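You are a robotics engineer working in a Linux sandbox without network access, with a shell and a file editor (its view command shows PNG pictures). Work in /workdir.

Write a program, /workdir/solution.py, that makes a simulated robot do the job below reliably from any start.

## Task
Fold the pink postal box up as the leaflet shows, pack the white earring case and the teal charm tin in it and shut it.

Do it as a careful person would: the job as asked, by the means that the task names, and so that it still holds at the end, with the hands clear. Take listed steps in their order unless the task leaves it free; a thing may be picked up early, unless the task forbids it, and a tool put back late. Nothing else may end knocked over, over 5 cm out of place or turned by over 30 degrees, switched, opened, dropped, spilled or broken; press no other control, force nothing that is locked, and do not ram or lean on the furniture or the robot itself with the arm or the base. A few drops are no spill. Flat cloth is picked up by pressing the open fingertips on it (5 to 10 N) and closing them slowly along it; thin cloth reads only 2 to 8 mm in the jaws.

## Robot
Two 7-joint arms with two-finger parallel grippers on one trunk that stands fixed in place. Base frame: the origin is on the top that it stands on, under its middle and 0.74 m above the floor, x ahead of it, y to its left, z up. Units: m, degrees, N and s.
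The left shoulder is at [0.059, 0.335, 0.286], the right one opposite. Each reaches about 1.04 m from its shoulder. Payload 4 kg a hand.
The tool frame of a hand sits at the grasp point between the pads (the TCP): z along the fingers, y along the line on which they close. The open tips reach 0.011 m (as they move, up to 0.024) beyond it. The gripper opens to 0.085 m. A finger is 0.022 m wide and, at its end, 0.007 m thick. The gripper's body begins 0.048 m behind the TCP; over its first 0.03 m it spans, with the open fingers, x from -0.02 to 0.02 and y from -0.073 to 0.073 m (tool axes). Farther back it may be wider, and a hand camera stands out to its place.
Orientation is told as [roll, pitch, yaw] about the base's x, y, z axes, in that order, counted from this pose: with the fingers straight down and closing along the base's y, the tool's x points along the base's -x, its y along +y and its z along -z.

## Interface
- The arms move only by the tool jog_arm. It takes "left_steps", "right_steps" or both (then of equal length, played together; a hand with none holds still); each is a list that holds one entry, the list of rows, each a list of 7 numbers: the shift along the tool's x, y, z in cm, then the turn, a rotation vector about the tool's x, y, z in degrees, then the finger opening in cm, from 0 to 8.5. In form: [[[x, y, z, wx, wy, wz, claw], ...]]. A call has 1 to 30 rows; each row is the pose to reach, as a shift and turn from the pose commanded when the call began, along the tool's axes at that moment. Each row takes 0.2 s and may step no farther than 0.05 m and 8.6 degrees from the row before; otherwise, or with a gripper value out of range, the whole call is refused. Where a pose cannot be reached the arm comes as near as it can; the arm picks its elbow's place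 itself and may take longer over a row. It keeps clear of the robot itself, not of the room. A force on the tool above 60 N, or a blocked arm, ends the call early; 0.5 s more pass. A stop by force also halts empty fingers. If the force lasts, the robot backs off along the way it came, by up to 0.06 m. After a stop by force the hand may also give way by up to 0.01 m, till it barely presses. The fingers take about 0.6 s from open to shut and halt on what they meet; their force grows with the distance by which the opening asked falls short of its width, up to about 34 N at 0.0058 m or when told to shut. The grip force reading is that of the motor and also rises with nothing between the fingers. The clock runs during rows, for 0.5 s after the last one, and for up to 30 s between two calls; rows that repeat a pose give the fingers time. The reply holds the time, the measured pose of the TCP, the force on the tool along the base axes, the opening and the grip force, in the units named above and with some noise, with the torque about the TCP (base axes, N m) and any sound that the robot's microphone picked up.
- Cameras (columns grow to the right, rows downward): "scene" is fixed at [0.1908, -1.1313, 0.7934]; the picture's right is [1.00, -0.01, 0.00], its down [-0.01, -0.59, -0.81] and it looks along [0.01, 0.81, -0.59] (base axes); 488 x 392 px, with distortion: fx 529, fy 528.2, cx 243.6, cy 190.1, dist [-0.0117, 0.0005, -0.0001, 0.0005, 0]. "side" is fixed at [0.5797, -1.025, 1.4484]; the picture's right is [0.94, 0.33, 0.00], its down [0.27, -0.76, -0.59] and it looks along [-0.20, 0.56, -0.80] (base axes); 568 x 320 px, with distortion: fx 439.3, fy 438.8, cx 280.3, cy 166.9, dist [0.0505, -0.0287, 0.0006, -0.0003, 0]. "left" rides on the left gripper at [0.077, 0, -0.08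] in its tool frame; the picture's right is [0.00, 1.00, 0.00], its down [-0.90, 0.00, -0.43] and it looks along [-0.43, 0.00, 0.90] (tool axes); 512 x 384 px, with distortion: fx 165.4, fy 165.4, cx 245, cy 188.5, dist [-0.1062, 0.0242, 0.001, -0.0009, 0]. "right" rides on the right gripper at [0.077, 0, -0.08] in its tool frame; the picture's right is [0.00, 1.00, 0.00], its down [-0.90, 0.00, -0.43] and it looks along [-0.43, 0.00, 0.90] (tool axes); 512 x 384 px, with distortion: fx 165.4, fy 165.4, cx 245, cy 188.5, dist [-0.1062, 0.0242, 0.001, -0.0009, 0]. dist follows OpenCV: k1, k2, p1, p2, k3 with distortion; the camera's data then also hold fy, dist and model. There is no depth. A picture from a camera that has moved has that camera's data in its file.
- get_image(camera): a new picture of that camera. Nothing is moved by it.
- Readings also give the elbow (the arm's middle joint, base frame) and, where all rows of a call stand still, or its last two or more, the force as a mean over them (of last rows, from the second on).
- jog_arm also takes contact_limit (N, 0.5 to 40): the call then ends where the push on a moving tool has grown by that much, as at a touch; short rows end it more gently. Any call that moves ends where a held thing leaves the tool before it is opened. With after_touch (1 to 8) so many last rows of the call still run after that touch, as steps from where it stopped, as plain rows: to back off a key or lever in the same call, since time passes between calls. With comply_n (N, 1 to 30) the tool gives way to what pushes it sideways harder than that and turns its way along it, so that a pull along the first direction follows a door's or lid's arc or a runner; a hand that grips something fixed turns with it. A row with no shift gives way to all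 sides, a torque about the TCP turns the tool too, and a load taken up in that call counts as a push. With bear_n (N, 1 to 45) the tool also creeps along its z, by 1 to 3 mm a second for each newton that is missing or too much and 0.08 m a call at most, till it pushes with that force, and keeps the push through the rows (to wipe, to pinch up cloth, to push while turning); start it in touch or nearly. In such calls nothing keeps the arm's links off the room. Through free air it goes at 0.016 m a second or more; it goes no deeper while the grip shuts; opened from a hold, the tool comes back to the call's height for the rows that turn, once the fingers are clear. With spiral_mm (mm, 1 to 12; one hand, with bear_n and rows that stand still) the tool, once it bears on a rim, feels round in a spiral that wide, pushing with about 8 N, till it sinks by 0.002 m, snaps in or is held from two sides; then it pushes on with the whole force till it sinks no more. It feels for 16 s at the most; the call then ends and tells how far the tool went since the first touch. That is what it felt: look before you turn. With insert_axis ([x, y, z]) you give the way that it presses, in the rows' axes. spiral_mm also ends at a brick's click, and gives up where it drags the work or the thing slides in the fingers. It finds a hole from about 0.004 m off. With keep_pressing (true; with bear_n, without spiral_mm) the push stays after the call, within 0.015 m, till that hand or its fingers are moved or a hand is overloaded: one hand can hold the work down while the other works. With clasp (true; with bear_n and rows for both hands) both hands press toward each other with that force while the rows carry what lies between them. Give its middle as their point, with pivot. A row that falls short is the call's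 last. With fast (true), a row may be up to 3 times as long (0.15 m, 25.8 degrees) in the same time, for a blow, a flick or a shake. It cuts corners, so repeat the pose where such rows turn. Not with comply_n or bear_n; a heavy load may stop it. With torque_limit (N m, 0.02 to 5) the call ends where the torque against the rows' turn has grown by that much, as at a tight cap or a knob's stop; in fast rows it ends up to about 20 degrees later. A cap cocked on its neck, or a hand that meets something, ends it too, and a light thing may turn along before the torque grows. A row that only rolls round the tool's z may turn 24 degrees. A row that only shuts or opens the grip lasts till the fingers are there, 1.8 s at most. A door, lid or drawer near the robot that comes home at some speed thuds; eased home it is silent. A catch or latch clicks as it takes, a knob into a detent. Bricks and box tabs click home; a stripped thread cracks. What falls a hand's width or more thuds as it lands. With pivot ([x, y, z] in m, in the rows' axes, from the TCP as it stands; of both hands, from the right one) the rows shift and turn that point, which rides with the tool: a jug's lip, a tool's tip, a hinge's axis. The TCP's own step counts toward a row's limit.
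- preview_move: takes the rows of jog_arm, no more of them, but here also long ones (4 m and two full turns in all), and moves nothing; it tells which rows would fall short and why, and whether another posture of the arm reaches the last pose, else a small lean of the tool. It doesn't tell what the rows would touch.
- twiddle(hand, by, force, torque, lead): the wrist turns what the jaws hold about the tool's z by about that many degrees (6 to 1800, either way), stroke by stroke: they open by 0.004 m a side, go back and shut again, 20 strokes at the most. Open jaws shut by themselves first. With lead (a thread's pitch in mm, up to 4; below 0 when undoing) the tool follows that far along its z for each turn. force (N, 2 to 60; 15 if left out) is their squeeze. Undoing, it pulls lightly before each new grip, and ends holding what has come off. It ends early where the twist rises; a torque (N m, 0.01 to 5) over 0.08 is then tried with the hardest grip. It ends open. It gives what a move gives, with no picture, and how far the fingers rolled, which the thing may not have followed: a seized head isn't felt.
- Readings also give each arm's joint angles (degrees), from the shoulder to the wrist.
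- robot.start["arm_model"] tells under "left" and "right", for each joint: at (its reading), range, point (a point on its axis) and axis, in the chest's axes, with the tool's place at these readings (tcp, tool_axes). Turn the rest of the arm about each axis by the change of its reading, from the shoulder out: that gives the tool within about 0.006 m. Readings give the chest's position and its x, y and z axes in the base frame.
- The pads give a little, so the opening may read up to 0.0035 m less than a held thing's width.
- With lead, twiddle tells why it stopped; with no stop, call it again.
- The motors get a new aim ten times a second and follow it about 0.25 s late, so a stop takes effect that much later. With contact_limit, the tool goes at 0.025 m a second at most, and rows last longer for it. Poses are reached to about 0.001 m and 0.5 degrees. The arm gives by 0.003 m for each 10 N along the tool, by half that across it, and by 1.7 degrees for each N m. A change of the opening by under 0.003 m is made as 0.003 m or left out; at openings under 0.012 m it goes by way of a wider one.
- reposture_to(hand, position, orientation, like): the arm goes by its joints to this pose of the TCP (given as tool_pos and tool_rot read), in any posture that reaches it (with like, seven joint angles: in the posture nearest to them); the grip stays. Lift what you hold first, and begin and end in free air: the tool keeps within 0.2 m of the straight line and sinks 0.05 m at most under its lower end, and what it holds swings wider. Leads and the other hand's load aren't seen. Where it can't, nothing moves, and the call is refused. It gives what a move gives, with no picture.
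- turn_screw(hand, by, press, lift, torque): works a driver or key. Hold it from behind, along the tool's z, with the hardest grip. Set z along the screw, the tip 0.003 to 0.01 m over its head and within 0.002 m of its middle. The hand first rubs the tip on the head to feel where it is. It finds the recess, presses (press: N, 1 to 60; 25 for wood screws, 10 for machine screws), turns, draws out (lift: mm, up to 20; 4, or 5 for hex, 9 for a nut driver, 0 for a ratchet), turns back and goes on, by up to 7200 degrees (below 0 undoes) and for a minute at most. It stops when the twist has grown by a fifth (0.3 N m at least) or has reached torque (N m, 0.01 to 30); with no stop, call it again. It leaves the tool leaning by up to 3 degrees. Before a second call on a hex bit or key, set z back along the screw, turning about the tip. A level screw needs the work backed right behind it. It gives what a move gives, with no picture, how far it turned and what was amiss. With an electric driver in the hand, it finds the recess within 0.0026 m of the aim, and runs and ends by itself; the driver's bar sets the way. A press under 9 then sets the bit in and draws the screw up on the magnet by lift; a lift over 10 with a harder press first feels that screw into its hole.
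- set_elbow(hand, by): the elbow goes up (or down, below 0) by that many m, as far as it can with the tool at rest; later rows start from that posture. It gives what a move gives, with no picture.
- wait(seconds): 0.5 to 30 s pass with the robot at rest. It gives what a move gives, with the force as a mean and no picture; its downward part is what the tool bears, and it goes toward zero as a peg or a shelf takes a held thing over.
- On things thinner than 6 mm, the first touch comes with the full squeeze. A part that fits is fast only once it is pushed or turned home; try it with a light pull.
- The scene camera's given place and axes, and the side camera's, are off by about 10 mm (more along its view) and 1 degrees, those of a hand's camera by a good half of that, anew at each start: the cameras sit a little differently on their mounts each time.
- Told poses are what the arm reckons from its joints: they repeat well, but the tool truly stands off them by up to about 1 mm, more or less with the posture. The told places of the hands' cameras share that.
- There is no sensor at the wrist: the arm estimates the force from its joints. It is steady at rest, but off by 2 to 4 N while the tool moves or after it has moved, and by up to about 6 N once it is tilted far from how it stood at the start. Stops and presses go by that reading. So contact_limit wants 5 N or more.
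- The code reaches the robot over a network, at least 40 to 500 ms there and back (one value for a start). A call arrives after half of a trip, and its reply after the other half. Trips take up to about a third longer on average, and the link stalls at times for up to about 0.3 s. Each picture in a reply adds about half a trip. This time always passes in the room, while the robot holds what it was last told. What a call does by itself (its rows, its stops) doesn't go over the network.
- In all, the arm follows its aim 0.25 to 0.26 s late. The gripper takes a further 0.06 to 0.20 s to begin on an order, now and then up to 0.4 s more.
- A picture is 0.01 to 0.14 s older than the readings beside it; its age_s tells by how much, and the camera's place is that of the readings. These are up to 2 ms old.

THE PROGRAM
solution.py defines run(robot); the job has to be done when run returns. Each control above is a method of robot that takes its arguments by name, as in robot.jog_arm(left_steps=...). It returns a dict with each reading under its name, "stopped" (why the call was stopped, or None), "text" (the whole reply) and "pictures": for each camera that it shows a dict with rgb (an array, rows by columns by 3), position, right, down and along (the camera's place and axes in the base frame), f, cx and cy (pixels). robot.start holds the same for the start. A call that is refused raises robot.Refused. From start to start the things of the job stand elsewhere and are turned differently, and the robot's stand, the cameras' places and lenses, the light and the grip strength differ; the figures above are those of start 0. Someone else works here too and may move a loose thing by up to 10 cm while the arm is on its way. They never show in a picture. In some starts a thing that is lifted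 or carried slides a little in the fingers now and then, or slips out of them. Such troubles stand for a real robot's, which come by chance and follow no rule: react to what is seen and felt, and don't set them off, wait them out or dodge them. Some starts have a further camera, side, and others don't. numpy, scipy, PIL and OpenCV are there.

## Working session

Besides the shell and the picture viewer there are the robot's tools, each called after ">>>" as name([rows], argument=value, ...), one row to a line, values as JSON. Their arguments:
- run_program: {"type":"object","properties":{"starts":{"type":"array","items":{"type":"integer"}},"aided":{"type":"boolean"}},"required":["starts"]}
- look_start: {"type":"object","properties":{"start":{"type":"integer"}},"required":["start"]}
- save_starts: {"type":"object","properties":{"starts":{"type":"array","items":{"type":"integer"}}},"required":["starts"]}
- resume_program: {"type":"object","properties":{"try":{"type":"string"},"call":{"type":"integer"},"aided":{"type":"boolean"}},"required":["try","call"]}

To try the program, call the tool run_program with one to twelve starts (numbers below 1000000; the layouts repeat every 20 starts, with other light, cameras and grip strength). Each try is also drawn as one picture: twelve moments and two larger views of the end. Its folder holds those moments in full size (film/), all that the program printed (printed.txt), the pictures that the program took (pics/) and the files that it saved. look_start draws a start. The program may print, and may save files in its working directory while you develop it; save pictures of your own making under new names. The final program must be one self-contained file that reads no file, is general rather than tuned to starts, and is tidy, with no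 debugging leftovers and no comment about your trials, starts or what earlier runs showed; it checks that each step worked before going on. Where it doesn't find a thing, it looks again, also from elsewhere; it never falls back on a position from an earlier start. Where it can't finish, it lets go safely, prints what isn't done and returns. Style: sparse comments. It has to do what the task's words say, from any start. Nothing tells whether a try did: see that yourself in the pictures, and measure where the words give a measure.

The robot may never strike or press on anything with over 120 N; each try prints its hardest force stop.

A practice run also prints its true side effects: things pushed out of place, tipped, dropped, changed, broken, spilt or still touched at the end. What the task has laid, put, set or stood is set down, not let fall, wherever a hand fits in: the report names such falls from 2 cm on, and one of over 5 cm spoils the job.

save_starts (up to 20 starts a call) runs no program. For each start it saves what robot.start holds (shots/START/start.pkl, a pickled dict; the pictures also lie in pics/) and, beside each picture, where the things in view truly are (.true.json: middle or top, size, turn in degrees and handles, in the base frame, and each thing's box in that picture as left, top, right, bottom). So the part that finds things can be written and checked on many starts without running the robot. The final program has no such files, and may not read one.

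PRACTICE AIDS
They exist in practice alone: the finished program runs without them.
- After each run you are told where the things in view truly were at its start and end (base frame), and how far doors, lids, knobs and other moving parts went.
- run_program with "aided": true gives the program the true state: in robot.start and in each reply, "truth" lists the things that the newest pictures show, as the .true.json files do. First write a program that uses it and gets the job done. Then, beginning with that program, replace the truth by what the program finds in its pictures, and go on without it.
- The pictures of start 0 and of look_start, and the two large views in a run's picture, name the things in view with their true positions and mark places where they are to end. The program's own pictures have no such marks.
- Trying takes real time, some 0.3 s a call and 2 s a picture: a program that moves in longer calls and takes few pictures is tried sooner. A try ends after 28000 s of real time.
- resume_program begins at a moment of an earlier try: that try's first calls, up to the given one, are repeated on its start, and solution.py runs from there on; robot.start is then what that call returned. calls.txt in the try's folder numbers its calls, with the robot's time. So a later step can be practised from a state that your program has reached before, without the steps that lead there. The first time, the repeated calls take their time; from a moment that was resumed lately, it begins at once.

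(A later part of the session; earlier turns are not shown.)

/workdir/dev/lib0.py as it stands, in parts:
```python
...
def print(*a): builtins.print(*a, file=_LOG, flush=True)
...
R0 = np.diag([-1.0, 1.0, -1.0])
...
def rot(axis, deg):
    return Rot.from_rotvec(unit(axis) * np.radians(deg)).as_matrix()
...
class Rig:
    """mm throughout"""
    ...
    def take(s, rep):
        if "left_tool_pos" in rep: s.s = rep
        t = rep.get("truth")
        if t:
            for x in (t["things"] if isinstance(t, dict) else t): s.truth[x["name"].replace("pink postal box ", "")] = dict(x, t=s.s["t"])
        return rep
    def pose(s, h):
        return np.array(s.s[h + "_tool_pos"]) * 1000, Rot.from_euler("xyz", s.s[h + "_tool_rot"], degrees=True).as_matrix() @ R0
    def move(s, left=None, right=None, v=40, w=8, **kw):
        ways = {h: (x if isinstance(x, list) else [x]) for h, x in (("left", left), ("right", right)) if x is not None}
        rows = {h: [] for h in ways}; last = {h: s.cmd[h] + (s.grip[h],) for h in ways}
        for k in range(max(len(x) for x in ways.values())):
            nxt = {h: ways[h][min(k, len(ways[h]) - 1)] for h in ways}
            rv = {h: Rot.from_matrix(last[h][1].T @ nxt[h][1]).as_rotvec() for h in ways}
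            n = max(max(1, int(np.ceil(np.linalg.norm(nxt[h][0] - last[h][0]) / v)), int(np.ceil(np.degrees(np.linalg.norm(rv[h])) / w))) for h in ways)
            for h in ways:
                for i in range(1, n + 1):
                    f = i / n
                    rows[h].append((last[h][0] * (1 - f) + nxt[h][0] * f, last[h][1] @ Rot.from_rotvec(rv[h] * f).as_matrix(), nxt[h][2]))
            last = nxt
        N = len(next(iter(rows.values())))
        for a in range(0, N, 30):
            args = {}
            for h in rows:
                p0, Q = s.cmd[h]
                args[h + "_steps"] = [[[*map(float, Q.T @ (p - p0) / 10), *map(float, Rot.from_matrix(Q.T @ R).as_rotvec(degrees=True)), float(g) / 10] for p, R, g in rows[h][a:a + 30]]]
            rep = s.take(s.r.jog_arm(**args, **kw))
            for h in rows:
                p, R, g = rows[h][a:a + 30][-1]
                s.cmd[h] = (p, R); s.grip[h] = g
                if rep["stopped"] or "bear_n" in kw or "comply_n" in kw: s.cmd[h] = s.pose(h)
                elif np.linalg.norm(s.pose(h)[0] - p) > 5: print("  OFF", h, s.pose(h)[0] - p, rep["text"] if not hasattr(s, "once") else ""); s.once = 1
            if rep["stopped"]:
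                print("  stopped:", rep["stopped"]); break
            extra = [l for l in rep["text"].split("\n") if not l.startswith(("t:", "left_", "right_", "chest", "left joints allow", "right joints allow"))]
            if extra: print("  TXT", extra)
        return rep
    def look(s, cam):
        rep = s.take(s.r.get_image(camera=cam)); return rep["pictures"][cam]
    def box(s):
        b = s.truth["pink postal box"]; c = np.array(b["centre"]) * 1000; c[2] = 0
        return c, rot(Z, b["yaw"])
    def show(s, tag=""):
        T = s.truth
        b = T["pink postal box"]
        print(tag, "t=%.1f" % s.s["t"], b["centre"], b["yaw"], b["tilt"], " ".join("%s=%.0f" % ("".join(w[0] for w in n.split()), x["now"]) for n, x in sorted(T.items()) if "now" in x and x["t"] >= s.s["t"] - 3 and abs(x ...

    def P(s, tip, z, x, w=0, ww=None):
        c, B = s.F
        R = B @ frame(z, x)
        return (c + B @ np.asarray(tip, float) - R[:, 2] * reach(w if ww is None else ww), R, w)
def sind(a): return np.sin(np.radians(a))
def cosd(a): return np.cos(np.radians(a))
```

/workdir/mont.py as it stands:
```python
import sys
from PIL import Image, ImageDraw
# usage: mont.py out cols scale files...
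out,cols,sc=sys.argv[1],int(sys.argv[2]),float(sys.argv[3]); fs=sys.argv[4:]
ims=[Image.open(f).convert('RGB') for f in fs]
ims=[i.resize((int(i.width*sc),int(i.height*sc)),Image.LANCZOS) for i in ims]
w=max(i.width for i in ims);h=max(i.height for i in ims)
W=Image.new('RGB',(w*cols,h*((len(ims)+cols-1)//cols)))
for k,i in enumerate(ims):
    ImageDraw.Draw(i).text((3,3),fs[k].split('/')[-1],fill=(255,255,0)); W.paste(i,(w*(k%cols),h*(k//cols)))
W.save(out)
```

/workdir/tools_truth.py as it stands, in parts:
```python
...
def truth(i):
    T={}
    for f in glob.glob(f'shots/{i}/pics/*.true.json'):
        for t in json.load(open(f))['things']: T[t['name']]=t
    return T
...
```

>>> run_program(starts=[10], aided=true)

```text
start 10: the program ran to its end; ended at 5 s after 3 calls; force stops 0; side effects: none; picture: runs/004_start10/film.png
truly, at the start (base frame, m): pink postal box middle [0.294, -0.085, 0.002], turned 109.0 degrees; white earring case middle [0.286, 0.159, 0.017], turned 92.0 degrees; pink postal box inside top [0.292, -0.085, 0.003], turned 109.0 degrees; teal charm tin middle [0.374, 0.161, 0.017], turned 92.0 degrees; order board middle [0.331, 0.16, 0.006], turned 92.0 degrees; pink postal box left front ear middle [0.417, -0.155, 0.002], turned to -0.0 degrees (shut 90.0, open 0.0); pink postal box right front ear middle [0.346, 0.047, 0.002], turned to -0.0 degrees (shut 90.0, open 0.0); pink postal box left side middle [0.329, -0.186, 0.002], turned to -0.0 degrees (shut 90.0, open 0.0); pink postal box inner wall middle [0.435, -0.036, 0.002], turned to -0.0 degrees (shut 90.0, open 0.0); pink postal box wall top middle [0.409, -0.045, 0.002], turned to -0.0 degrees (shut 90.0, open 0.0); pink postal box front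 wall middle [0.381, -0.054, 0.002], turned to -0.0 degrees (shut 90.0, open 0.0); pink postal box right side middle [0.259, 0.017, 0.002], turned to -0.0 degrees (shut 90.0, open 0.0); pink postal box left back ear middle [0.242, -0.216, 0.002], turned to 0.0 degrees (shut 90.0, open 0.0); pink postal box back wall middle [0.207, -0.115, 0.002], turned to -0.0 degrees (shut 90.0, open 0.0); pink postal box right back ear middle [0.172, -0.014, 0.002], turned to 0.0 degrees (shut 90.0, open 0.0)
truly, at the end (base frame, m): pink postal box middle [0.294, -0.085, 0.002], turned 109.0 degrees; white earring case middle [0.286, 0.159, 0.017], turned 92.0 degrees; pink postal box inside top [0.292, -0.085, 0.003], turned 109.0 degrees; teal charm tin middle [0.374, 0.161, 0.017], turned 92.0 degrees; pink postal box left side middle [0.329, -0.186, 0.002], turned to -0.0 degrees (shut 90.0, open 0.0); pink postal box right side middle [0.259, 0.017, 0.002], turned to -0.0 degrees (shut 90.0, open 0.0); pink postal box left back ear middle [0.242, -0.216, 0.002], turned to 0.0 degrees (shut 90.0, open 0.0); pink postal box right front ear middle [0.346, 0.047, 0.002], turned to -0.0 degrees (shut 90.0, open 0.0); pink postal box right back ear middle [0.172, -0.014, 0.002], turned to 0.0 degrees (shut 90.0, open 0.0); pink postal box left front ear middle [0.417, -0.155, 0.002], turned to -0.0 degrees (shut 90.0, open 0.0); pink postal box front wall middle [0.381, -0.054, 0.002], turned to -0.0 degrees (shut 90.0, open 0.0); pink postal box back wall middle [0.207, -0.115, 0.002], turned to -0.0 degrees (shut 90.0, open 0.0); pink postal box wall top middle [0.409, -0.045, 0.002], turned to -0.0 degrees (shut 90.0, open 0.0); pink postal box inner wall middle [0.435, -0.036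, 0.002], turned to -0.0 degrees (shut 90.0, open 0.0); pink postal box right lid wing middle [0.09, -0.054, 0.002], turned to 0.0 degrees (shut 90.0, open 0.0); pink postal box lid middle [0.125, -0.143, 0.002], turned to -0.0 degrees (shut 90.0, open 0.0)
truly, parts that move: pink postal box left front ear turns from 90 (shut) to 0 (open) degrees: -0 at the start, -0 to -0 on the way, -0 at the end; pink postal box right front ear turns from 90 (shut) to 0 (open) degrees: -0 at the start, -0 to -0 on the way, -0 at the end; pink postal box left side turns from 90 (shut) to 0 (open) degrees: -0 at the start, -0 to -0 on the way, -0 at the end; pink postal box inner wall turns from 90 (shut) to 0 (open) degrees: -0 at the start, -0 to -0 on the way, -0 at the end; pink postal box wall top turns from 90 (shut) to 0 (open) degrees: -0 at the start, -0 to -0 on the way, -0 at the end; pink postal box front wall turns from 90 (shut) to 0 (open) degrees: -0 at the start, -0 to -0 on the way, -0 at the end; pink postal box right side turns from 90 (shut) to 0 (open) degrees: -0 at the start, -0 to -0 on the way, -0 at the end; pink postal box left back ear turns from 90 (shut) to 0 (open) degrees: 0 at the start, 0 to 0 on the way, 0 at the end
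```

```bash
cd /workdir; d=$(ls -d runs/* | tail -1); cat $d/log.txt | grep -v "^left_\|chest"; python3 mont.py v/m.png 2 1.3 $d/pics/003_side.png $d/film/11*
```

```text
  TXT ['right hand out of reach, approached as far as the arm can: row 14 (row 14: joint 6, 7 at its end (1 is at the shoulder); short by 0.003 m and 2.0 degrees)']
{'left': (array([276.1, -33. ,  84.2]), array([[-0.3,  0.9,  0. ],
       [ 0.9,  0.3,  0. ],
       [ 0. ,  0. , -1. ]])), 'right': (array([ 342.8, -226.8,   64.2]), array([[ 0.3, -0.9,  0. ],
       [-0.9, -0.3,  0. ],
       [-0. , -0. , -1. ]]))} t: 3.7
right_tool_pos: [0.3436, -0.2252, 0.0672]
right_tool_rot: [0.1, -0.2, 107.5]
right_force: [-0.4, 0.4, -2.1]
right_moment: [0.05, -0.11, -0.03]
right_gripper_width: 0.0
right_finger_force: 24.9
right_joint angles: [-19.3, 99.0, -118.8, 130.3, 77.6, 117.4, 175.6]
right_elbow: [0.448, -0.4809, 0.2261]
right hand out of reach, approached as far as the arm can: row 14 (row 14: joint 6, 7 at its end (1 is at the shoulder); short by 0.003 m and 2.0 degrees)
left joints allow a turn about the tool's z of: [40.0, -360.0]
right joints allow a turn about the tool's z of: [360.0, 0.0]
  OFF right [-0.8  2.1 13.1] t: 4.8
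right_tool_pos: [0.342, -0.2247, 0.0413]
right_tool_rot: [-0.2, 0.3, 107.0]
right_force: [-1.7, -0.4, -0.4]
right_moment: [0.11, -0.22, 0.01]
right_gripper_width: 0.0
right_finger_force: 25.7
right_joint angles: [-19.6, 102.0, -115.2, 132.0, 82.2, 116.9, 175.6]
right_elbow: [0.4439, -0.4821, 0.2038]
right hand out of reach, approached as far as the arm can: row 2 (row 2: joint 6, 7 at its end (1 is at the shoulder); short by 0.01 m and 0.0 degrees)
left joints allow a turn about the tool's z of: [40.0, -360.0]
right joints allow a turn about the tool's z of: [360.0, 0.0]
  TXT ['right hand out of reach, approached as far as the arm can: row 2 (row 2: joint 6, 7 at its end (1 is at the shoulder); short by 0.01 m and 0.0 degrees)']
 t=4.8 [0.294, -0.085, 0.002] 109.0 0  FL [2.2, 1.1, 0.0] FR [-1.7, -0.4, -0.4]
```

View /workdir/v/m.png

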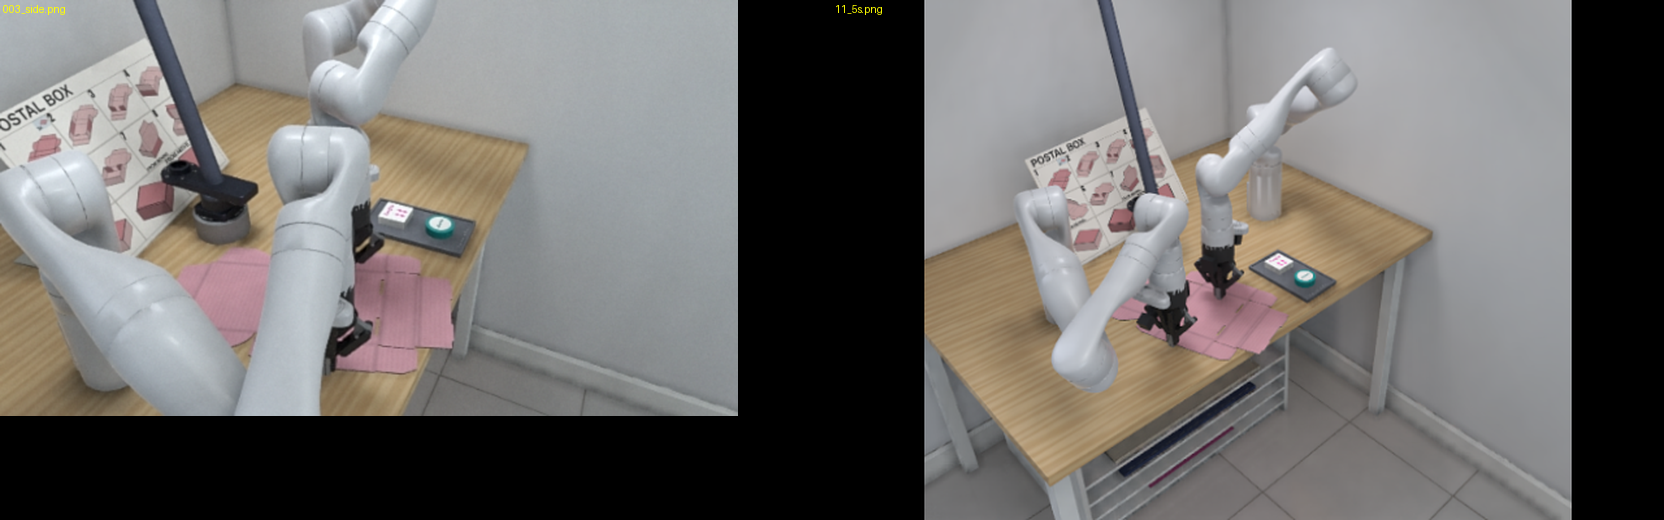

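```bash
cd /workdir; python3 - <<'E'
s=open('dev/lib0.py').read()
s=s.replace(''', rep["text"] if not hasattr(s, "once") else ""); s.once = 1''',')')
s=s.replace('''if rep["stopped"] or "bear_n"''','''if rep["stopped"] or h + " hand out" in rep["text"] or "bear_n"''')
open('dev/lib0.py','w').write(s)
E
cat > dev/e.py <<'E'
def run(robot):
    g = Rig(robot); g.F = g.box(); P = g.P
    zl = [-sind(25), 0, -cosd(25)]
    g.move(left=P([55, 0, 60], zl, X), right=P([-150, 0, 40], -Z, Y))
    g.move(left=P([55, 0, 12], zl, X), right=P([-150, 0, 4], -Z, Y)); g.look("side"); g.show()
    for z in (1, 0, -1, -2):
        g.move(left=P([55, 0, z + 6], zl, X), right=P([-150, 0, z], -Z, Y)); g.show(z); print(g.pose("left")[0], g.pose("right")[0])
    g.move(right=P([-150, 0, 0.7], -Z, Y))
    for x in (-142, -141, -140, -139, -138):
        g.move(right=P([x, 0, 0.7], -Z, Y)); g.show(x)
    for a in (3, 6, 10, 20, 30):
        g.move(right=P([-81.5 - 7 - 49.5 * cosd(a), 0, 0.7 + 49.5 * sind(a)], -Z, Y), v=3); g.show(a)
    g.look("side")
    g.move(right=P([-160, 0, 26], -Z, Y)); g.show("rel")
    g.take(robot.wait(seconds=5)); g.show("5s")
    g.look("side")
E
cat dev/lib0.py dev/e.py > solution.py
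```

```text
(no output)
```

>>> run_program(starts=[10], aided=true)

```text
start 10: the program ran to its end; ended at 28 s after 22 calls; force stops 0; side effects: pb box is still touched; picture: runs/005_start10/film.png
truly, at the start (base frame, m): pink postal box middle [0.294, -0.085, 0.002], turned 109.0 degrees; white earring case middle [0.286, 0.159, 0.017], turned 92.0 degrees; pink postal box inside top [0.292, -0.085, 0.003], turned 109.0 degrees; teal charm tin middle [0.374, 0.161, 0.017], turned 92.0 degrees; order board middle [0.331, 0.16, 0.006], turned 92.0 degrees; pink postal box left front ear middle [0.417, -0.155, 0.002], turned to -0.0 degrees (shut 90.0, open 0.0); pink postal box right front ear middle [0.346, 0.047, 0.002], turned to -0.0 degrees (shut 90.0, open 0.0); pink postal box left side middle [0.329, -0.186, 0.002], turned to -0.0 degrees (shut 90.0, open 0.0); pink postal box inner wall middle [0.435, -0.036, 0.002], turned to -0.0 degrees (shut 90.0, open 0.0); pink postal box wall top middle [0.409, -0.045, 0.002], turned to -0.0 degrees (shut 90.0, open 0.0); pink postal box front wall middle [0.381, -0.054, 0.002], turned to -0.0 degrees (shut 90.0, open 0.0); pink postal box right side middle [0.259, 0.017, 0.002], turned to -0.0 degrees (shut 90.0, open 0.0); pink postal box left back ear middle [0.242, -0.216, 0.002], turned to 0.0 degrees (shut 90.0, open 0.0); pink postal box back wall middle [0.207, -0.115, 0.002], turned to -0.0 degrees (shut 90.0, open 0.0); pink postal box right back ear middle [0.172, -0.014, 0.002], turned to 0.0 degrees (shut 90.0, open 0.0)
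truly, at the end (base frame, m): pink postal box middle [0.294, -0.085, 0.002], turned 109.0 degrees; white earring case middle [0.286, 0.159, 0.017], turned 92.0 degrees; pink postal box inside top [0.292, -0.085, 0.003], turned 109.0 degrees; teal charm tin middle [0.374, 0.161, 0.017], turned 92.0 degrees; pink postal box right side middle [0.259, 0.017, 0.002], turned to 0.0 degrees (shut 90.0, open 0.0); pink postal box left side middle [0.329, -0.186, 0.002], turned to -0.0 degrees (shut 90.0, open 0.0); pink postal box right front ear middle [0.346, 0.047, 0.002], turned to 0.0 degrees (shut 90.0, open 0.0); pink postal box right back ear middle [0.172, -0.014, 0.002], turned to 0.0 degrees (shut 90.0, open 0.0); pink postal box left back ear middle [0.242, -0.216, 0.002], turned to 0.0 degrees (shut 90.0, open 0.0); pink postal box front wall middle [0.381, -0.054, 0.002], turned to 0.0 degrees (shut 90.0, open 0.0); pink postal box back wall middle [0.207, -0.115, 0.002], turned to 0.0 degrees (shut 90.0, open 0.0); pink postal box left front ear middle [0.416, -0.155, 0.002], turned to -0.0 degrees (shut 90.0, open 0.0); pink postal box wall top middle [0.408, -0.045, 0.002], turned to -0.0 degrees (shut 90.0, open 0.0); pink postal box inner wall middle [0.435, -0.036, 0.002], turned to -0.0 degrees (shut 90.0, open 0.0); pink postal box right lid wing middle [0.09, -0.054, 0.002], turned to 0.0 degrees (shut 90.0, open 0.0); order board middle [0.331, 0.16, 0.006], turned 92.0 degrees
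truly, parts that move: pink postal box left front ear turns from 90 (shut) to 0 (open) degrees: -0 at the start, -0 to -0 on the way, -0 at the end; pink postal box right front ear turns from 90 (shut) to 0 (open) degrees: -0 at the start, -0 to -0 on the way, 0 at the end; pink postal box left side turns from 90 (shut) to 0 (open) degrees: -0 at the start, -0 to -0 on the way, -0 at the end; pink postal box inner wall turns from 90 (shut) to 0 (open) degrees: -0 at the start, -0 to -0 on the way, -0 at the end; pink postal box wall top turns from 90 (shut) to 0 (open) degrees: -0 at the start, -0 to -0 on the way, -0 at the end; pink postal box front wall turns from 90 (shut) to 0 (open) degrees: -0 at the start, -0 to -0 on the way, 0 at the end; pink postal box right side turns from 90 (shut) to 0 (open) degrees: -0 at the start, -0 to -0 on the way, 0 at the end; pink postal box left back ear turns from 90 (shut) to 0 (open) degrees: 0 at the start, 0 to 0 on the way, 0 at the end
```

```bash
cd /workdir; d=$(ls -d runs/* | tail -1); cat $d/log.txt; tail -3 $d/calls.txt
```

```text
 t=4.5 [0.294, -0.085, 0.002] 109.0 0  FL [1.2, 1.4, 0.1] FR [-1.3, 0.0, -0.4]
1 t=5.8 [0.294, -0.085, 0.002] 109.0 0  FL [1.8, -0.6, 0.5] FR [-1.1, 0.0, -0.2]
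[273.1 -23.3  29.3] [ 342.8 -226.2   25.6]
0 t=6.8 [0.294, -0.085, 0.002] 109.0 0  FL [1.9, -0.1, 4.6] FR [-0.9, 0.3, -0.7]
[273.1 -23.3  29.1] [ 342.6 -225.9   24.3]
-1 t=7.7 [0.294, -0.085, 0.002] 109.0 0  FL [1.7, -0.1, 4.7] FR [-0.1, -0.1, 1.3]
[273.1 -23.3  29.1] [ 343.  -225.9   24. ]
-2 t=8.7 [0.294, -0.085, 0.002] 109.0 0  FL [1.5, 0.4, 7.3] FR [-1.1, -0.6, 5.4]
[273.1 -23.3  29. ] [ 342.9 -225.9   24. ]
-142 t=10.8 [0.294, -0.085, 0.002] 109.0 0  FL [1.7, 0.4, 7.2] FR [0.9, -0.9, 0.3]
-141 t=11.8 [0.294, -0.085, 0.002] 109.0 0  FL [1.6, 0.3, 7.4] FR [1.2, 0.4, 0.5]
-140 t=12.8 [0.294, -0.085, 0.002] 109.0 0  FL [1.7, 0.3, 7.5] FR [0.6, 0.0, 0.5]
-139 t=13.8 [0.294, -0.085, 0.002] 109.0 0  FL [1.6, 0.5, 7.3] FR [0.9, -0.1, -0.1]
-138 t=14.7 [0.294, -0.085, 0.002] 109.0 0  FL [1.6, 0.4, 7.3] FR [0.8, -0.2, 0.0]
3 t=15.7 [0.294, -0.085, 0.002] 109.0 0  FL [1.6, 0.4, 7.4] FR [-0.2, -0.1, -0.7]
6 t=16.6 [0.294, -0.085, 0.002] 109.0 0  FL [1.6, 0.4, 7.3] FR [-0.2, -0.4, -0.6]
10 t=17.8 [0.294, -0.085, 0.002] 109.0 0  FL [1.7, 0.4, 7.4] FR [-0.2, -0.1, -1.4]
20 t=19.1 [0.294, -0.085, 0.002] 109.0 0  FL [1.7, 0.3, 7.5] FR [-0.4, -0.4, -0.4]
30 t=20.5 [0.294, -0.085, 0.002] 109.0 0  FL [1.4, 0.3, 7.4] FR [-1.1, 0.9, -0.1]
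rel t=21.9 [0.294, -0.085, 0.002] 109.0 0  FL [1.7, 0.1, 7.7] FR [-0.7, 0.8, -0.1]
5s t=27.7 [0.294, -0.085, 0.002] 109.0 0  FL [1.6, 0.2, 7.3] FR [-0.7, 1.0, 0.0]
20 21.9 s jog_arm
21 27.7 s wait
22 28.0 s get_image
```

```bash
cd /workdir; cat > dev/e.py <<'E'
def run(robot):
    g = Rig(robot); g.F = g.box(); P = g.P
    g.look("right")
    for x in (-137, -136, -135):
        g.move(right=P([x, 0, 0.4], -Z, Y)); g.show(x); print(g.F[1].T @ (g.pose("right")[0] - g.F[0]))
    g.look("right")
    for a in (3, 6, 10, 20, 30):
        g.move(right=P([-135 + 50 - 50 * cosd(a), 0, 0.7 + 50 * sind(a)], -Z, Y), v=3); g.show(a)
    g.look("right")
    g.move(right=P([-160, 0, 26], -Z, Y)); g.show("rel")
    g.take(robot.wait(seconds=5)); g.show("5s")
    g.look("side")
E
cat dev/lib0.py dev/e.py > solution.py
```

```text
(no output)
```

>>> resume_program(try="005_start10", call=13, aided=true)

```text
start 10: the program ran to its end; ended at 32 s after 14 calls; force stops 0; side effects: pb box is still touched; picture: runs/006_start10/film.png
truly, at the start (base frame, m): pink postal box middle [0.294, -0.085, 0.002], turned 109.0 degrees; white earring case middle [0.286, 0.159, 0.017], turned 92.0 degrees; pink postal box inside top [0.292, -0.085, 0.003], turned 109.0 degrees; teal charm tin middle [0.374, 0.161, 0.017], turned 92.0 degrees; order board middle [0.331, 0.16, 0.006], turned 92.0 degrees; pink postal box left front ear middle [0.417, -0.155, 0.002], turned to -0.0 degrees (shut 90.0, open 0.0); pink postal box right front ear middle [0.346, 0.047, 0.002], turned to -0.0 degrees (shut 90.0, open 0.0); pink postal box left side middle [0.329, -0.186, 0.002], turned to -0.0 degrees (shut 90.0, open 0.0); pink postal box inner wall middle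 [0.435, -0.036, 0.002], turned to -0.0 degrees (shut 90.0, open 0.0); pink postal box wall top middle [0.409, -0.045, 0.002], turned to -0.0 degrees (shut 90.0, open 0.0); pink postal box front wall middle [0.381, -0.054, 0.002], turned to -0.0 degrees (shut 90.0, open 0.0); pink postal box right side middle [0.259, 0.017, 0.002], turned to -0.0 degrees (shut 90.0, open 0.0); pink postal box left back ear middle [0.242, -0.216, 0.002], turned to 0.0 degrees (shut 90.0, open 0.0); pink postal box back wall middle [0.207, -0.115, 0.002], turned to -0.0 degrees (shut 90.0, open 0.0); pink postal box right back ear middle [0.172, -0.014, 0.002], turned to 0.0 degrees (shut 90.0, open 0.0)
truly, at the end (base frame, m): pink postal box middle [0.294, -0.085, 0.002], turned 109.0 degrees; white earring case middle [0.286, 0.159, 0.017], turned 92.0 degrees; pink postal box inside top [0.292, -0.085, 0.003], turned 109.0 degrees; teal charm tin middle [0.374, 0.161, 0.017], turned 92.0 degrees; pink postal box right side middle [0.259, 0.017, 0.002], turned to 0.0 degrees (shut 90.0, open 0.0); pink postal box left side middle [0.329, -0.186, 0.002], turned to -0.0 degrees (shut 90.0, open 0.0); pink postal box right front ear middle [0.346, 0.047, 0.002], turned to 0.0 degrees (shut 90.0, open 0.0); pink postal box right back ear middle [0.172, -0.014, 0.002], turned to 0.0 degrees (shut 90.0, open 0.0); pink postal box front wall middle [0.381, -0.054, 0.002], turned to 0.0 degrees (shut 90.0, open 0.0); pink postal box left back ear middle [0.242, -0.216, 0.002], turned to 0.0 degrees (shut 90.0, open 0.0); pink postal box back wall middle [0.207, -0.115, 0.002], turned to 0.0 degrees (shut 90.0, open 0.0); pink postal box left front ear middle [0.416, -0.155, 0.002], turned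 to 0.0 degrees (shut 90.0, open 0.0); pink postal box wall top middle [0.408, -0.045, 0.002], turned to -0.0 degrees (shut 90.0, open 0.0); pink postal box inner wall middle [0.435, -0.036, 0.002], turned to -0.0 degrees (shut 90.0, open 0.0); pink postal box right lid wing middle [0.09, -0.054, 0.002], turned to 0.0 degrees (shut 90.0, open 0.0); order board middle [0.331, 0.16, 0.006], turned 92.0 degrees
truly, parts that move: pink postal box left front ear turns from 90 (shut) to 0 (open) degrees: -0 at the start, -0 to -0 on the way, 0 at the end; pink postal box right front ear turns from 90 (shut) to 0 (open) degrees: -0 at the start, -0 to -0 on the way, 0 at the end; pink postal box left side turns from 90 (shut) to 0 (open) degrees: -0 at the start, -0 to -0 on the way, -0 at the end; pink postal box inner wall turns from 90 (shut) to 0 (open) degrees: -0 at the start, -0 to -0 on the way, -0 at the end; pink postal box wall top turns from 90 (shut) to 0 (open) degrees: -0 at the start, -0 to -0 on the way, -0 at the end; pink postal box front wall turns from 90 (shut) to 0 (open) degrees: -0 at the start, -0 to -0 on the way, 0 at the end; pink postal box right side turns from 90 (shut) to 0 (open) degrees: -0 at the start, -0 to -0 on the way, 0 at the end; pink postal box left back ear turns from 90 (shut) to 0 (open) degrees: 0 at the start, 0 to 0 on the way, 0 at the end
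```

```bash
cd /workdir; d=$(ls -d runs/* | tail -1); cat $d/log.txt; tail -3 $d/calls.txt; ls $d/pics;  python3 mont.py v/m.png 2 1.3 $(ls $d/pics/*.png | tail -4)
```

```text
-137 t=16.1 [0.294, -0.085, 0.002] 109.0 0  FL [1.5, 0.2, 7.4] FR [0.5, -0.1, 0.0]
[-137.4    0.2   24.8]
-136 t=17.0 [0.294, -0.085, 0.002] 109.0 0  FL [1.5, 0.3, 7.4] FR [0.4, -0.8, 2.5]
[-136.7   -0.3   25.7]
-135 t=18.0 [0.294, -0.085, 0.002] 109.0 0  FL [1.6, 0.4, 7.2] FR [0.9, -1.0, 3.7]
[-136.4   -0.2   26. ]
3 t=19.4 [0.294, -0.085, 0.002] 109.0 0  FL [1.6, 0.3, 7.4] FR [-0.4, 0.1, -0.3]
6 t=20.3 [0.294, -0.085, 0.002] 109.0 0  FL [1.5, 0.3, 7.3] FR [-0.6, 0.5, -0.2]
10 t=21.5 [0.294, -0.085, 0.002] 109.0 0  FL [1.7, 0.3, 7.4] FR [-1.4, 1.0, -1.0]
20 t=22.8 [0.294, -0.085, 0.002] 109.0 0  FL [1.6, 0.3, 7.4] FR [-1.0, -0.8, -1.7]
30 t=24.2 [0.294, -0.085, 0.002] 109.0 0  FL [1.5, 0.2, 7.4] FR [-0.8, -0.9, -1.0]
rel t=25.7 [0.294, -0.085, 0.002] 109.0 0  FL [1.8, 0.4, 7.6] FR [0.1, 1.1, -1.6]
5s t=31.5 [0.294, -0.085, 0.002] 109.0 0  FL [1.5, 0.4, 7.4] FR [-0.2, 0.6, -1.2]
25 25.7 s jog_arm
26 31.5 s wait
27 31.8 s get_image
017_right.json
017_right.png
022_right.json
022_right.png
029_right.json
029_right.png
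033_side.json
033_side.png
```

View /workdir/v/m.png

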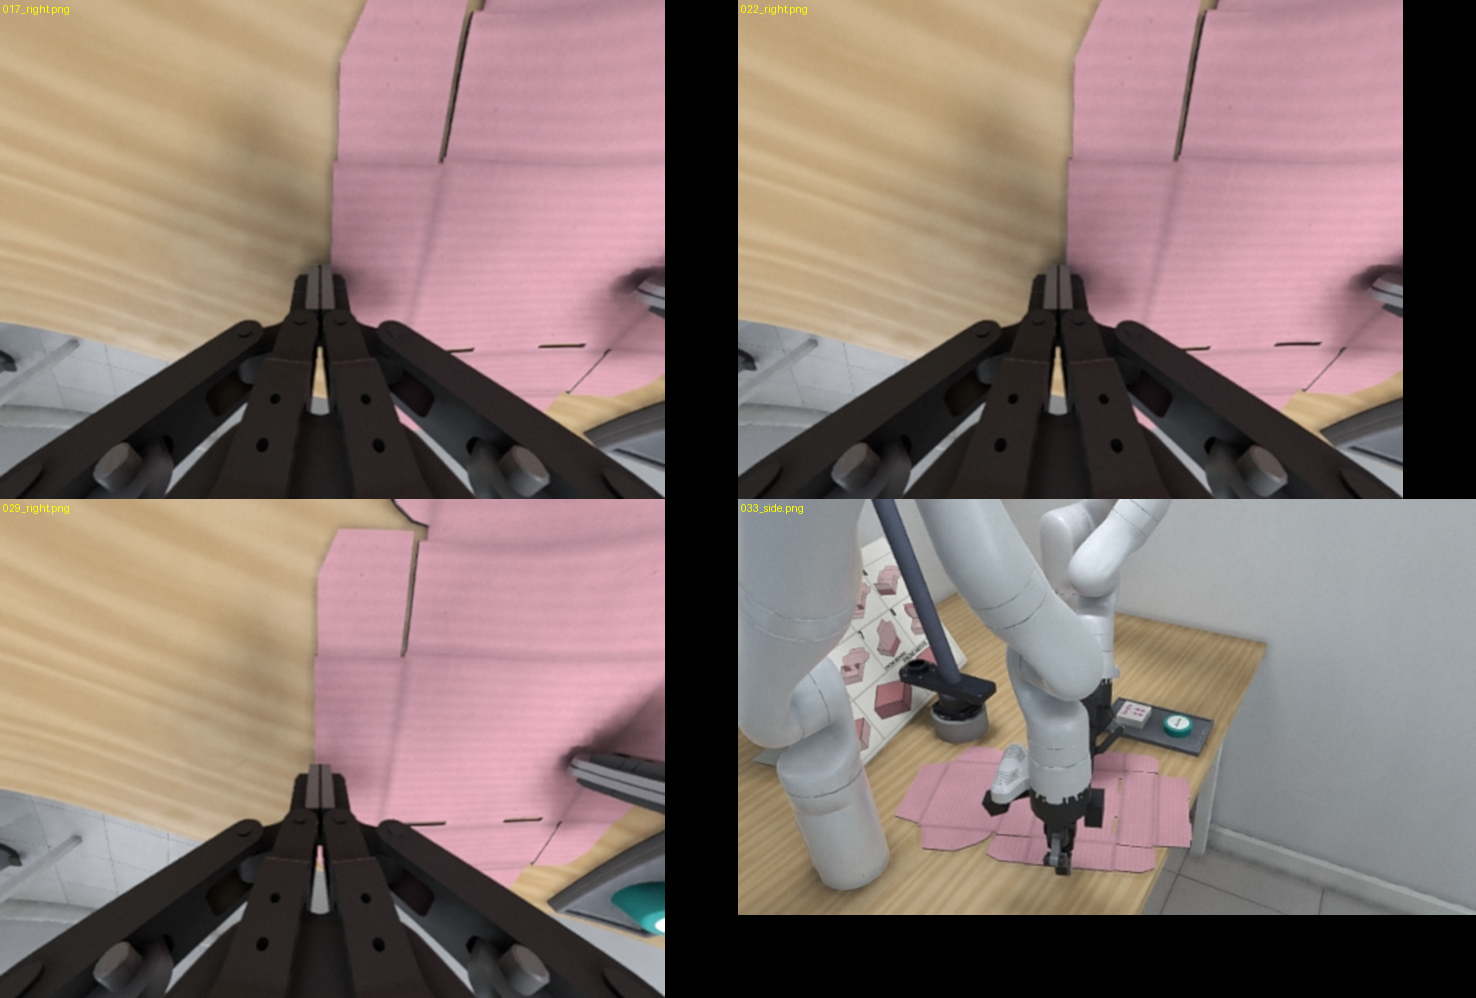

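```bash
cd /workdir; cat > dev/e.py <<'E'
def run(robot):
    g = Rig(robot); g.F = g.box(); P = g.P
    zl = [-sind(25), 0, -cosd(25)]
    for nm, ax, angs in (("x", X, (0, 8, 15, 25, 35, 45, 55)), ("y", Y, (-8, -15, -25, 15, 30, 45, 60))):
        for a in angs:
            R = rot(ax, a) @ R0
            tip = np.array([400, -300, 0.]) if not (nm == "y" and a > 0) else np.array([300, -300, 0.])
            g.move(right=(tip + Z * 20 - R[:, 2] * 24, R, 0))
            g.move(right=(tip + Z * (2 + (7 if nm == "x" else 11) * abs(sind(a))) - R[:, 2] * 24, R, 0))
            g.move(right=[g.cmd["right"] + (0,)] * 6, bear_n=5)
            p, Q = g.pose("right"); print(nm, a, "h=%.1f" % (p + Q[:, 2] * 24)[2], g.s["right_force"], g.s["right_tool_rot"])
            g.move(right=(tip + Z * 20 - R[:, 2] * 24, R, 0))
    g.move(left=P([55, 0, 60], zl, X), right=P([-150, 0, 40], -Z, Y))
    g.move(left=P([55, 0, 3], zl, X))
    # pad face of the open outer finger
    t = 8; zr = np.array([sind(t), 0, -cosd(t)]); yr = np.array([cosd(t), 0, sind(t)]); w = 50
    Q = lambda x, z: P(np.array([x, 0, z]) + yr * w / 2, zr, Y, w)
    g.move(right=[Q(-138, 30)] * 3); g.move(right=Q(-138, 0.8))
    for x in (-134, -133, -132, -131, -130):
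        g.move(right=Q(x, 0.8)); g.show(x); print(g.F[1].T @ (g.pose("right")[0] - g.cmd["right"][0]), g.s["right_gripper_width"])
    g.look("right")
    for a in (3, 6, 10, 20, 30):
        g.move(right=Q(-130 + 50 - 50 * cosd(a), 0.8 + 50 * sind(a)), v=3); g.show(a)
    g.look("right")
    g.move(right=Q(-140, 26)); g.show("rel")
    g.take(robot.wait(seconds=5)); g.show("5s")
E
cat dev/lib0.py dev/e.py > solution.py
```

```text
(no output)
```

>>> run_program(starts=[10], aided=true)

```text
start 10: the program ran to its end; ended at 100 s after 74 calls; force stops 0; side effects: pb box is still touched; picture: runs/007_start10/film.png
truly, at the start (base frame, m): pink postal box middle [0.294, -0.085, 0.002], turned 109.0 degrees; white earring case middle [0.286, 0.159, 0.017], turned 92.0 degrees; pink postal box inside top [0.292, -0.085, 0.003], turned 109.0 degrees; teal charm tin middle [0.374, 0.161, 0.017], turned 92.0 degrees; order board middle [0.331, 0.16, 0.006], turned 92.0 degrees; pink postal box left front ear middle [0.417, -0.155, 0.002], turned to -0.0 degrees (shut 90.0, open 0.0); pink postal box right front ear middle [0.346, 0.047, 0.002], turned to -0.0 degrees (shut 90.0, open 0.0); pink postal box left side middle [0.329, -0.186, 0.002], turned to -0.0 degrees (shut 90.0, open 0.0); pink postal box inner wall middle [0.435, -0.036, 0.002], turned to -0.0 degrees (shut 90.0, open 0.0); pink postal box wall top middle [0.409, -0.045, 0.002], turned to -0.0 degrees (shut 90.0, open 0.0); pink postal box front wall middle [0.381, -0.054, 0.002], turned to -0.0 degrees (shut 90.0, open 0.0); pink postal box right side middle [0.259, 0.017, 0.002], turned to -0.0 degrees (shut 90.0, open 0.0); pink postal box left back ear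 middle [0.242, -0.216, 0.002], turned to 0.0 degrees (shut 90.0, open 0.0); pink postal box back wall middle [0.207, -0.115, 0.002], turned to -0.0 degrees (shut 90.0, open 0.0); pink postal box right back ear middle [0.172, -0.014, 0.002], turned to 0.0 degrees (shut 90.0, open 0.0)
truly, at the end (base frame, m): pink postal box middle [0.294, -0.084, 0.002], turned 109.0 degrees; white earring case middle [0.286, 0.159, 0.017], turned 92.0 degrees; pink postal box inside top [0.292, -0.085, 0.003], turned 109.0 degrees; teal charm tin middle [0.374, 0.161, 0.017], turned 92.0 degrees; pink postal box left side middle [0.328, -0.186, 0.002], turned to 0.2 degrees (shut 90.0, open 0.0); pink postal box right side middle [0.259, 0.017, 0.002], turned to 1.2 degrees (shut 90.0, open 0.0); pink postal box left back ear middle [0.241, -0.215, 0.002], turned to 0.1 degrees (shut 90.0, open 0.0); pink postal box right front ear middle [0.346, 0.047, 0.002], turned to 0.0 degrees (shut 90.0, open 0.0); pink postal box right back ear middle [0.172, -0.013, 0.002], turned to 0.1 degrees (shut 90.0, open 0.0); pink postal box left front ear middle [0.416, -0.156, 0.002], turned to -0.0 degrees (shut 90.0, open 0.0); pink postal box front wall middle [0.381, -0.055, 0.002], turned to 0.0 degrees (shut 90.0, open 0.0); pink postal box back wall middle [0.206, -0.114, 0.002], turned to 0.3 degrees (shut 90.0, open 0.0); pink postal box wall top middle [0.408, -0.045, 0.002], turned to -0.0 degrees (shut 90.0, open 0.0); pink postal box inner wall middle [0.435, -0.036, 0.002], turned to -0.0 degrees (shut 90.0, open 0.0); pink postal box left lid wing middle [0.152, -0.234, 0.002], turned to 0.0 degrees (shut 90.0, open 0.0); pink postal box right lid wing middle [0.09, -0.053,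 0.002], turned to 0.3 degrees (shut 90.0, open 0.0)
truly, parts that move: pink postal box left front ear turns from 90 (shut) to 0 (open) degrees: -0 at the start, -0 to -0 on the way, -0 at the end; pink postal box right front ear turns from 90 (shut) to 0 (open) degrees: -0 at the start, -0 to -0 on the way, 0 at the end; pink postal box left side turns from 90 (shut) to 0 (open) degrees: -0 at the start, -0 to 12.7 on the way, 0.2 at the end; pink postal box inner wall turns from 90 (shut) to 0 (open) degrees: -0 at the start, -0 to -0 on the way, -0 at the end; pink postal box wall top turns from 90 (shut) to 0 (open) degrees: -0 at the start, -0 to -0 on the way, -0 at the end; pink postal box front wall turns from 90 (shut) to 0 (open) degrees: -0 at the start, -0 to 0.1 on the way, 0 at the end; pink postal box right side turns from 90 (shut) to 0 (open) degrees: -0 at the start, -0 to 2.8 on the way, 1.2 at the end; pink postal box left back ear turns from 90 (shut) to 0 (open) degrees: 0 at the start, 0 to 0.1 on the way, 0.1 at the end
```

```bash
cd /workdir; d=$(ls -d runs/* | tail -1); cat $d/log.txt | cut -c1-200; tail -3 $d/calls.txt
```

```text
x 0 h=0.2 [-1.7, 0.1, 4.6] [0.1, -0.1, 0.0]
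x 8 h=0.6 [-0.9, 0.7, 4.1] [7.9, 0.1, 0.0]
x 15 h=1.1 [-1.5, 0.3, 5.0] [15.0, 0.0, 0.0]
x 25 h=2.0 [-3.3, -0.6, 6.2] [24.9, 0.0, 0.1]
x 35 h=2.7 [-3.2, -1.5, 3.3] [35.3, 0.1, -0.2]
x 45 h=3.5 [-4.2, -1.9, 6.2] [44.9, -0.1, 0.0]
x 55 h=5.5 [-3.3, -1.8, 6.3] [55.0, -0.1, 0.0]
y -8 h=1.6 [0.0, 0.3, 5.9] [-0.1, -7.7, 0.1]
y -15 h=2.9 [1.2, 0.6, 4.0] [0.0, -15.2, -0.1]
  TXT ['right hand out of reach, approached as far as the arm can: row 2 (row 2: joint 4 at its end (1 is at the shoulder); short by 0.003 m and 5.0 degrees)']
  TXT ['right hand out of reach, approached as far as the arm can: row 1 (row 1: joint 4 at its end (1 is at the shoulder); short by 0.013 m and 5.0 degrees)']
y -25 h=8.3 [0.3, 1.2, -0.4] [0.1, -19.6, -0.1]
  TXT ['right hand out of reach, approached as far as the arm can: row 1 (row 1: joint 4 at its end (1 is at the shoulder); short by 0.012 m and 5.0 degrees)']
y 15 h=2.8 [0.0, -0.8, 4.6] [-0.1, 14.7, -0.1]
y 30 h=5.7 [-0.7, 1.1, 5.4] [0.1, 29.9, 0.4]
y 45 h=7.7 [-1.4, -0.2, 5.5] [0.2, 45.1, -0.2]
y 60 h=9.3 [0.8, 1.1, 8.1] [-0.1, 59.8, -0.3]
-134 t=82.6 [0.294, -0.085, 0.002] 109.0 0  FL [1.1, 1.4, 10.5] FR [0.6, -5.1, 9.5]
[-1.3  3.3 -0.8] 0.0515
-133 t=83.6 [0.294, -0.085, 0.002] 109.0 0  FL [1.2, 1.4, 10.6] FR [0.5, -5.8, 9.5]
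[-1.8  3.3 -0.9] 0.0521
-132 t=84.5 [0.294, -0.085, 0.002] 109.0 0  FL [1.2, 1.5, 10.8] FR [1.5, -4.7, 9.2]
[-1.5  2.9 -0.8] 0.0515
-131 t=85.5 [0.294, -0.085, 0.002] 109.0 0  FL [1.2, 1.4, 10.6] FR [1.7, -5.6, 9.6]
[-2.3  3.  -0.9] 0.0521
-130 t=86.5 [0.294, -0.085, 0.002] 109.0 0  FL [1.1, 1.3, 10.7] FR [1.6, -4.3, 7.1]
[-1.2  3.  -0.6] 0.0515
3 t=87.8 [0.294, -0.085, 0.002] 109.0 0  FL [1.2, 1.4, 10.7] FR [3.1, -3.0, 1.6]
  OFF right [-3.1 -1.7 -4.2]
6 t=88.8 [0.294, -0.085, 0.002] 109.0 0 ls=1 FL [1.2, 1.4, 10.9] FR [2.6, -3.5, -0.7]
  OFF right [-3.2 -2.  -4.3]
10 t=90.0 [0.294, -0.085, 0.002] 109.0 0 ls=5 FL [1.1, 1.6, 10.9] FR [1.6, -2.8, -2.2]
  OFF right [-3.  -3.2 -4.5]
20 t=91.4 [0.294, -0.085, 0.003] 109.0 1 ls=9 rs=2 FL [0.9, 1.9, 11.8] FR [2.2, -5.3, -1.2]
  OFF right [-2.7 -5.2 -4.1]
30 t=92.8 [0.293, -0.084, 0.005] 109.0 3 bw=1 ls=13 rs=3 FL [0.8, 2.4, 14.1] FR [2.4, -8.3, -0.5]
  OFF right [-3.8  0.4 -3.5]
rel t=94.3 [0.293, -0.084, 0.002] 109.0 0 rs=1 FL [1.1, 2.8, 12.7] FR [-0.8, -0.3, 0.2]
5s t=100.1 [0.294, -0.084, 0.002] 109.0 0 rs=1 FL [0.9, 2.3, 12.3] FR [-0.9, -0.4, 0.1]
72 93.1 s get_image
73 94.3 s jog_arm
74 100.1 s wait
```

```bash
cd /workdir; python3 - <<'E'
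s=open('dev/lib0.py').read()
s=s.replace('''    def look(s, cam):''','''    def air(s, left=None, right=None, **kw):
        s.move(left, right, **kw)
        last = {}
        for h, x in (("left", left), ("right", right)):
            if x is None: continue
            x = x[-1] if isinstance(x, list) else x
            s.cmd[h] = s.pose(h)
            if np.linalg.norm(s.cmd[h][0] - x[0]) > 1.5: last[h] = x
        if last: s.move(**last)
    def look(s, cam):''')
open('dev/lib0.py','w').write(s)
E
cat > dev/e.py <<'E'
def run(robot):
    g = Rig(robot); g.F = g.box(); P = g.P
    zl = [-sind(40), 0, -cosd(40)]
    t = 12; zr = np.array([sind(t), 0, -cosd(t)]); yr = np.array([cosd(t), 0, sind(t)]); w = 70
    Q = lambda x, z: P(np.array([x, 0, z]) + yr * w / 2, zr, Y, w)
    g.air(left=P([-10, 0, 30], zl, Y), right=Q(-138, 20))
    g.move(left=P([-10, 0, 0], zl, Y), right=Q(-138, 1.2)); g.show()
    for x in (-134, -132, -131, -130):
        g.move(right=Q(x, 1.2)); g.show(x); print(g.F[1].T @ (g.pose("right")[0] - g.cmd["right"][0]), g.s["right_gripper_width"])
    for a in (5, 10, 20, 30, 40, 50, 60):
        g.move(right=Q(-81.5 - 48.5 * cosd(a), 1.2 + 48.5 * sind(a)), v=3); g.show(a); print(g.F[1].T @ (g.pose("right")[0] - g.cmd["right"][0]), g.s["right_gripper_width"], g.truth["left side"]["centre"])
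    g.look("right")
    g.move(right=Q(-140, 50)); g.show("rel")
    g.take(robot.wait(seconds=5)); g.show("5s")
    g.take(robot.wait(seconds=20)); g.show("25s")
    g.look("side")
E
cat dev/lib0.py dev/e.py > solution.py
```

```text
(no output)
```

>>> run_program(starts=[10], aided=true)

```text
start 10: the program ran to its end; ended at 46 s after 18 calls; force stops 0; side effects: pb box is still touched; picture: runs/008_start10/film.png
truly, at the start (base frame, m): pink postal box middle [0.294, -0.085, 0.002], turned 109.0 degrees; white earring case middle [0.286, 0.159, 0.017], turned 92.0 degrees; pink postal box inside top [0.292, -0.085, 0.003], turned 109.0 degrees; teal charm tin middle [0.374, 0.161, 0.017], turned 92.0 degrees; order board middle [0.331, 0.16, 0.006], turned 92.0 degrees; pink postal box left front ear middle [0.417, -0.155, 0.002], turned to -0.0 degrees (shut 90.0, open 0.0); pink postal box right front ear middle [0.346, 0.047, 0.002], turned to -0.0 degrees (shut 90.0, open 0.0); pink postal box left side middle [0.329, -0.186, 0.002], turned to -0.0 degrees (shut 90.0, open 0.0); pink postal box inner wall middle [0.435, -0.036, 0.002], turned to -0.0 degrees (shut 90.0, open 0.0); pink postal box wall top middle [0.409, -0.045, 0.002], turned to -0.0 degrees (shut 90.0, open 0.0); pink postal box front wall middle [0.381, -0.054, 0.002], turned to -0.0 degrees (shut 90.0, open 0.0); pink postal box right side middle [0.259, 0.017, 0.002], turned to -0.0 degrees (shut 90.0, open 0.0); pink postal box left back ear middle [0.242, -0.216, 0.002], turned to 0.0 degrees (shut 90.0, open 0.0); pink postal box back wall middle [0.207, -0.115, 0.002], turned to -0.0 degrees (shut 90.0, open 0.0); pink postal box right back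 ear middle [0.172, -0.014, 0.002], turned to 0.0 degrees (shut 90.0, open 0.0)
truly, at the end (base frame, m): pink postal box middle [0.294, -0.085, 0.002], turned 109.0 degrees; white earring case middle [0.286, 0.159, 0.017], turned 92.0 degrees; pink postal box inside top [0.293, -0.086, 0.003], turned 109.0 degrees; teal charm tin middle [0.374, 0.161, 0.017], turned 92.0 degrees; pink postal box left side middle [0.329, -0.187, 0.002], turned to 0.0 degrees (shut 90.0, open 0.0); pink postal box front wall middle [0.382, -0.055, 0.002], turned to -0.0 degrees (shut 90.0, open 0.0); pink postal box back wall middle [0.207, -0.116, 0.002], turned to 0.0 degrees (shut 90.0, open 0.0); pink postal box right side middle [0.259, 0.016, 0.002], turned to 0.0 degrees (shut 90.0, open 0.0); pink postal box left back ear middle [0.243, -0.216, 0.002], turned to 0.0 degrees (shut 90.0, open 0.0); pink postal box left front ear middle [0.417, -0.156, 0.002], turned to -0.0 degrees (shut 90.0, open 0.0); pink postal box wall top middle [0.409, -0.046, 0.002], turned to -0.0 degrees (shut 90.0, open 0.0); pink postal box right back ear middle [0.173, -0.014, 0.002], turned to 0.0 degrees (shut 90.0, open 0.0); pink postal box right front ear middle [0.347, 0.046, 0.002], turned to -0.0 degrees (shut 90.0, open 0.0); pink postal box inner wall middle [0.436, -0.036, 0.002], turned to -0.0 degrees (shut 90.0, open 0.0); pink postal box lid middle [0.125, -0.144, 0.002], turned to -0.0 degrees (shut 90.0, open 0.0); pink postal box left lid wing middle [0.154, -0.236, 0.002], turned to 0.0 degrees (shut 90.0, open 0.0)
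truly, parts that move: pink postal box left front ear turns from 90 (shut) to 0 (open) degrees: -0 at the start, -0 to -0 on the way, -0 at the end; pink postal box right front ear turns from 90 (shut) to 0 (open) degrees: -0 at the start, -0 to -0 on the way, -0 at the end; pink postal box left side turns from 90 (shut) to 0 (open) degrees: -0 at the start, -0 to -0 on the way, 0 at the end; pink postal box inner wall turns from 90 (shut) to 0 (open) degrees: -0 at the start, -0 to -0 on the way, -0 at the end; pink postal box wall top turns from 90 (shut) to 0 (open) degrees: -0 at the start, -0 to -0 on the way, -0 at the end; pink postal box front wall turns from 90 (shut) to 0 (open) degrees: -0 at the start, -0 to -0 on the way, -0 at the end; pink postal box right side turns from 90 (shut) to 0 (open) degrees: -0 at the start, -0 to -0 on the way, 0 at the end; pink postal box left back ear turns from 90 (shut) to 0 (open) degrees: 0 at the start, 0 to 0 on the way, 0 at the end
```

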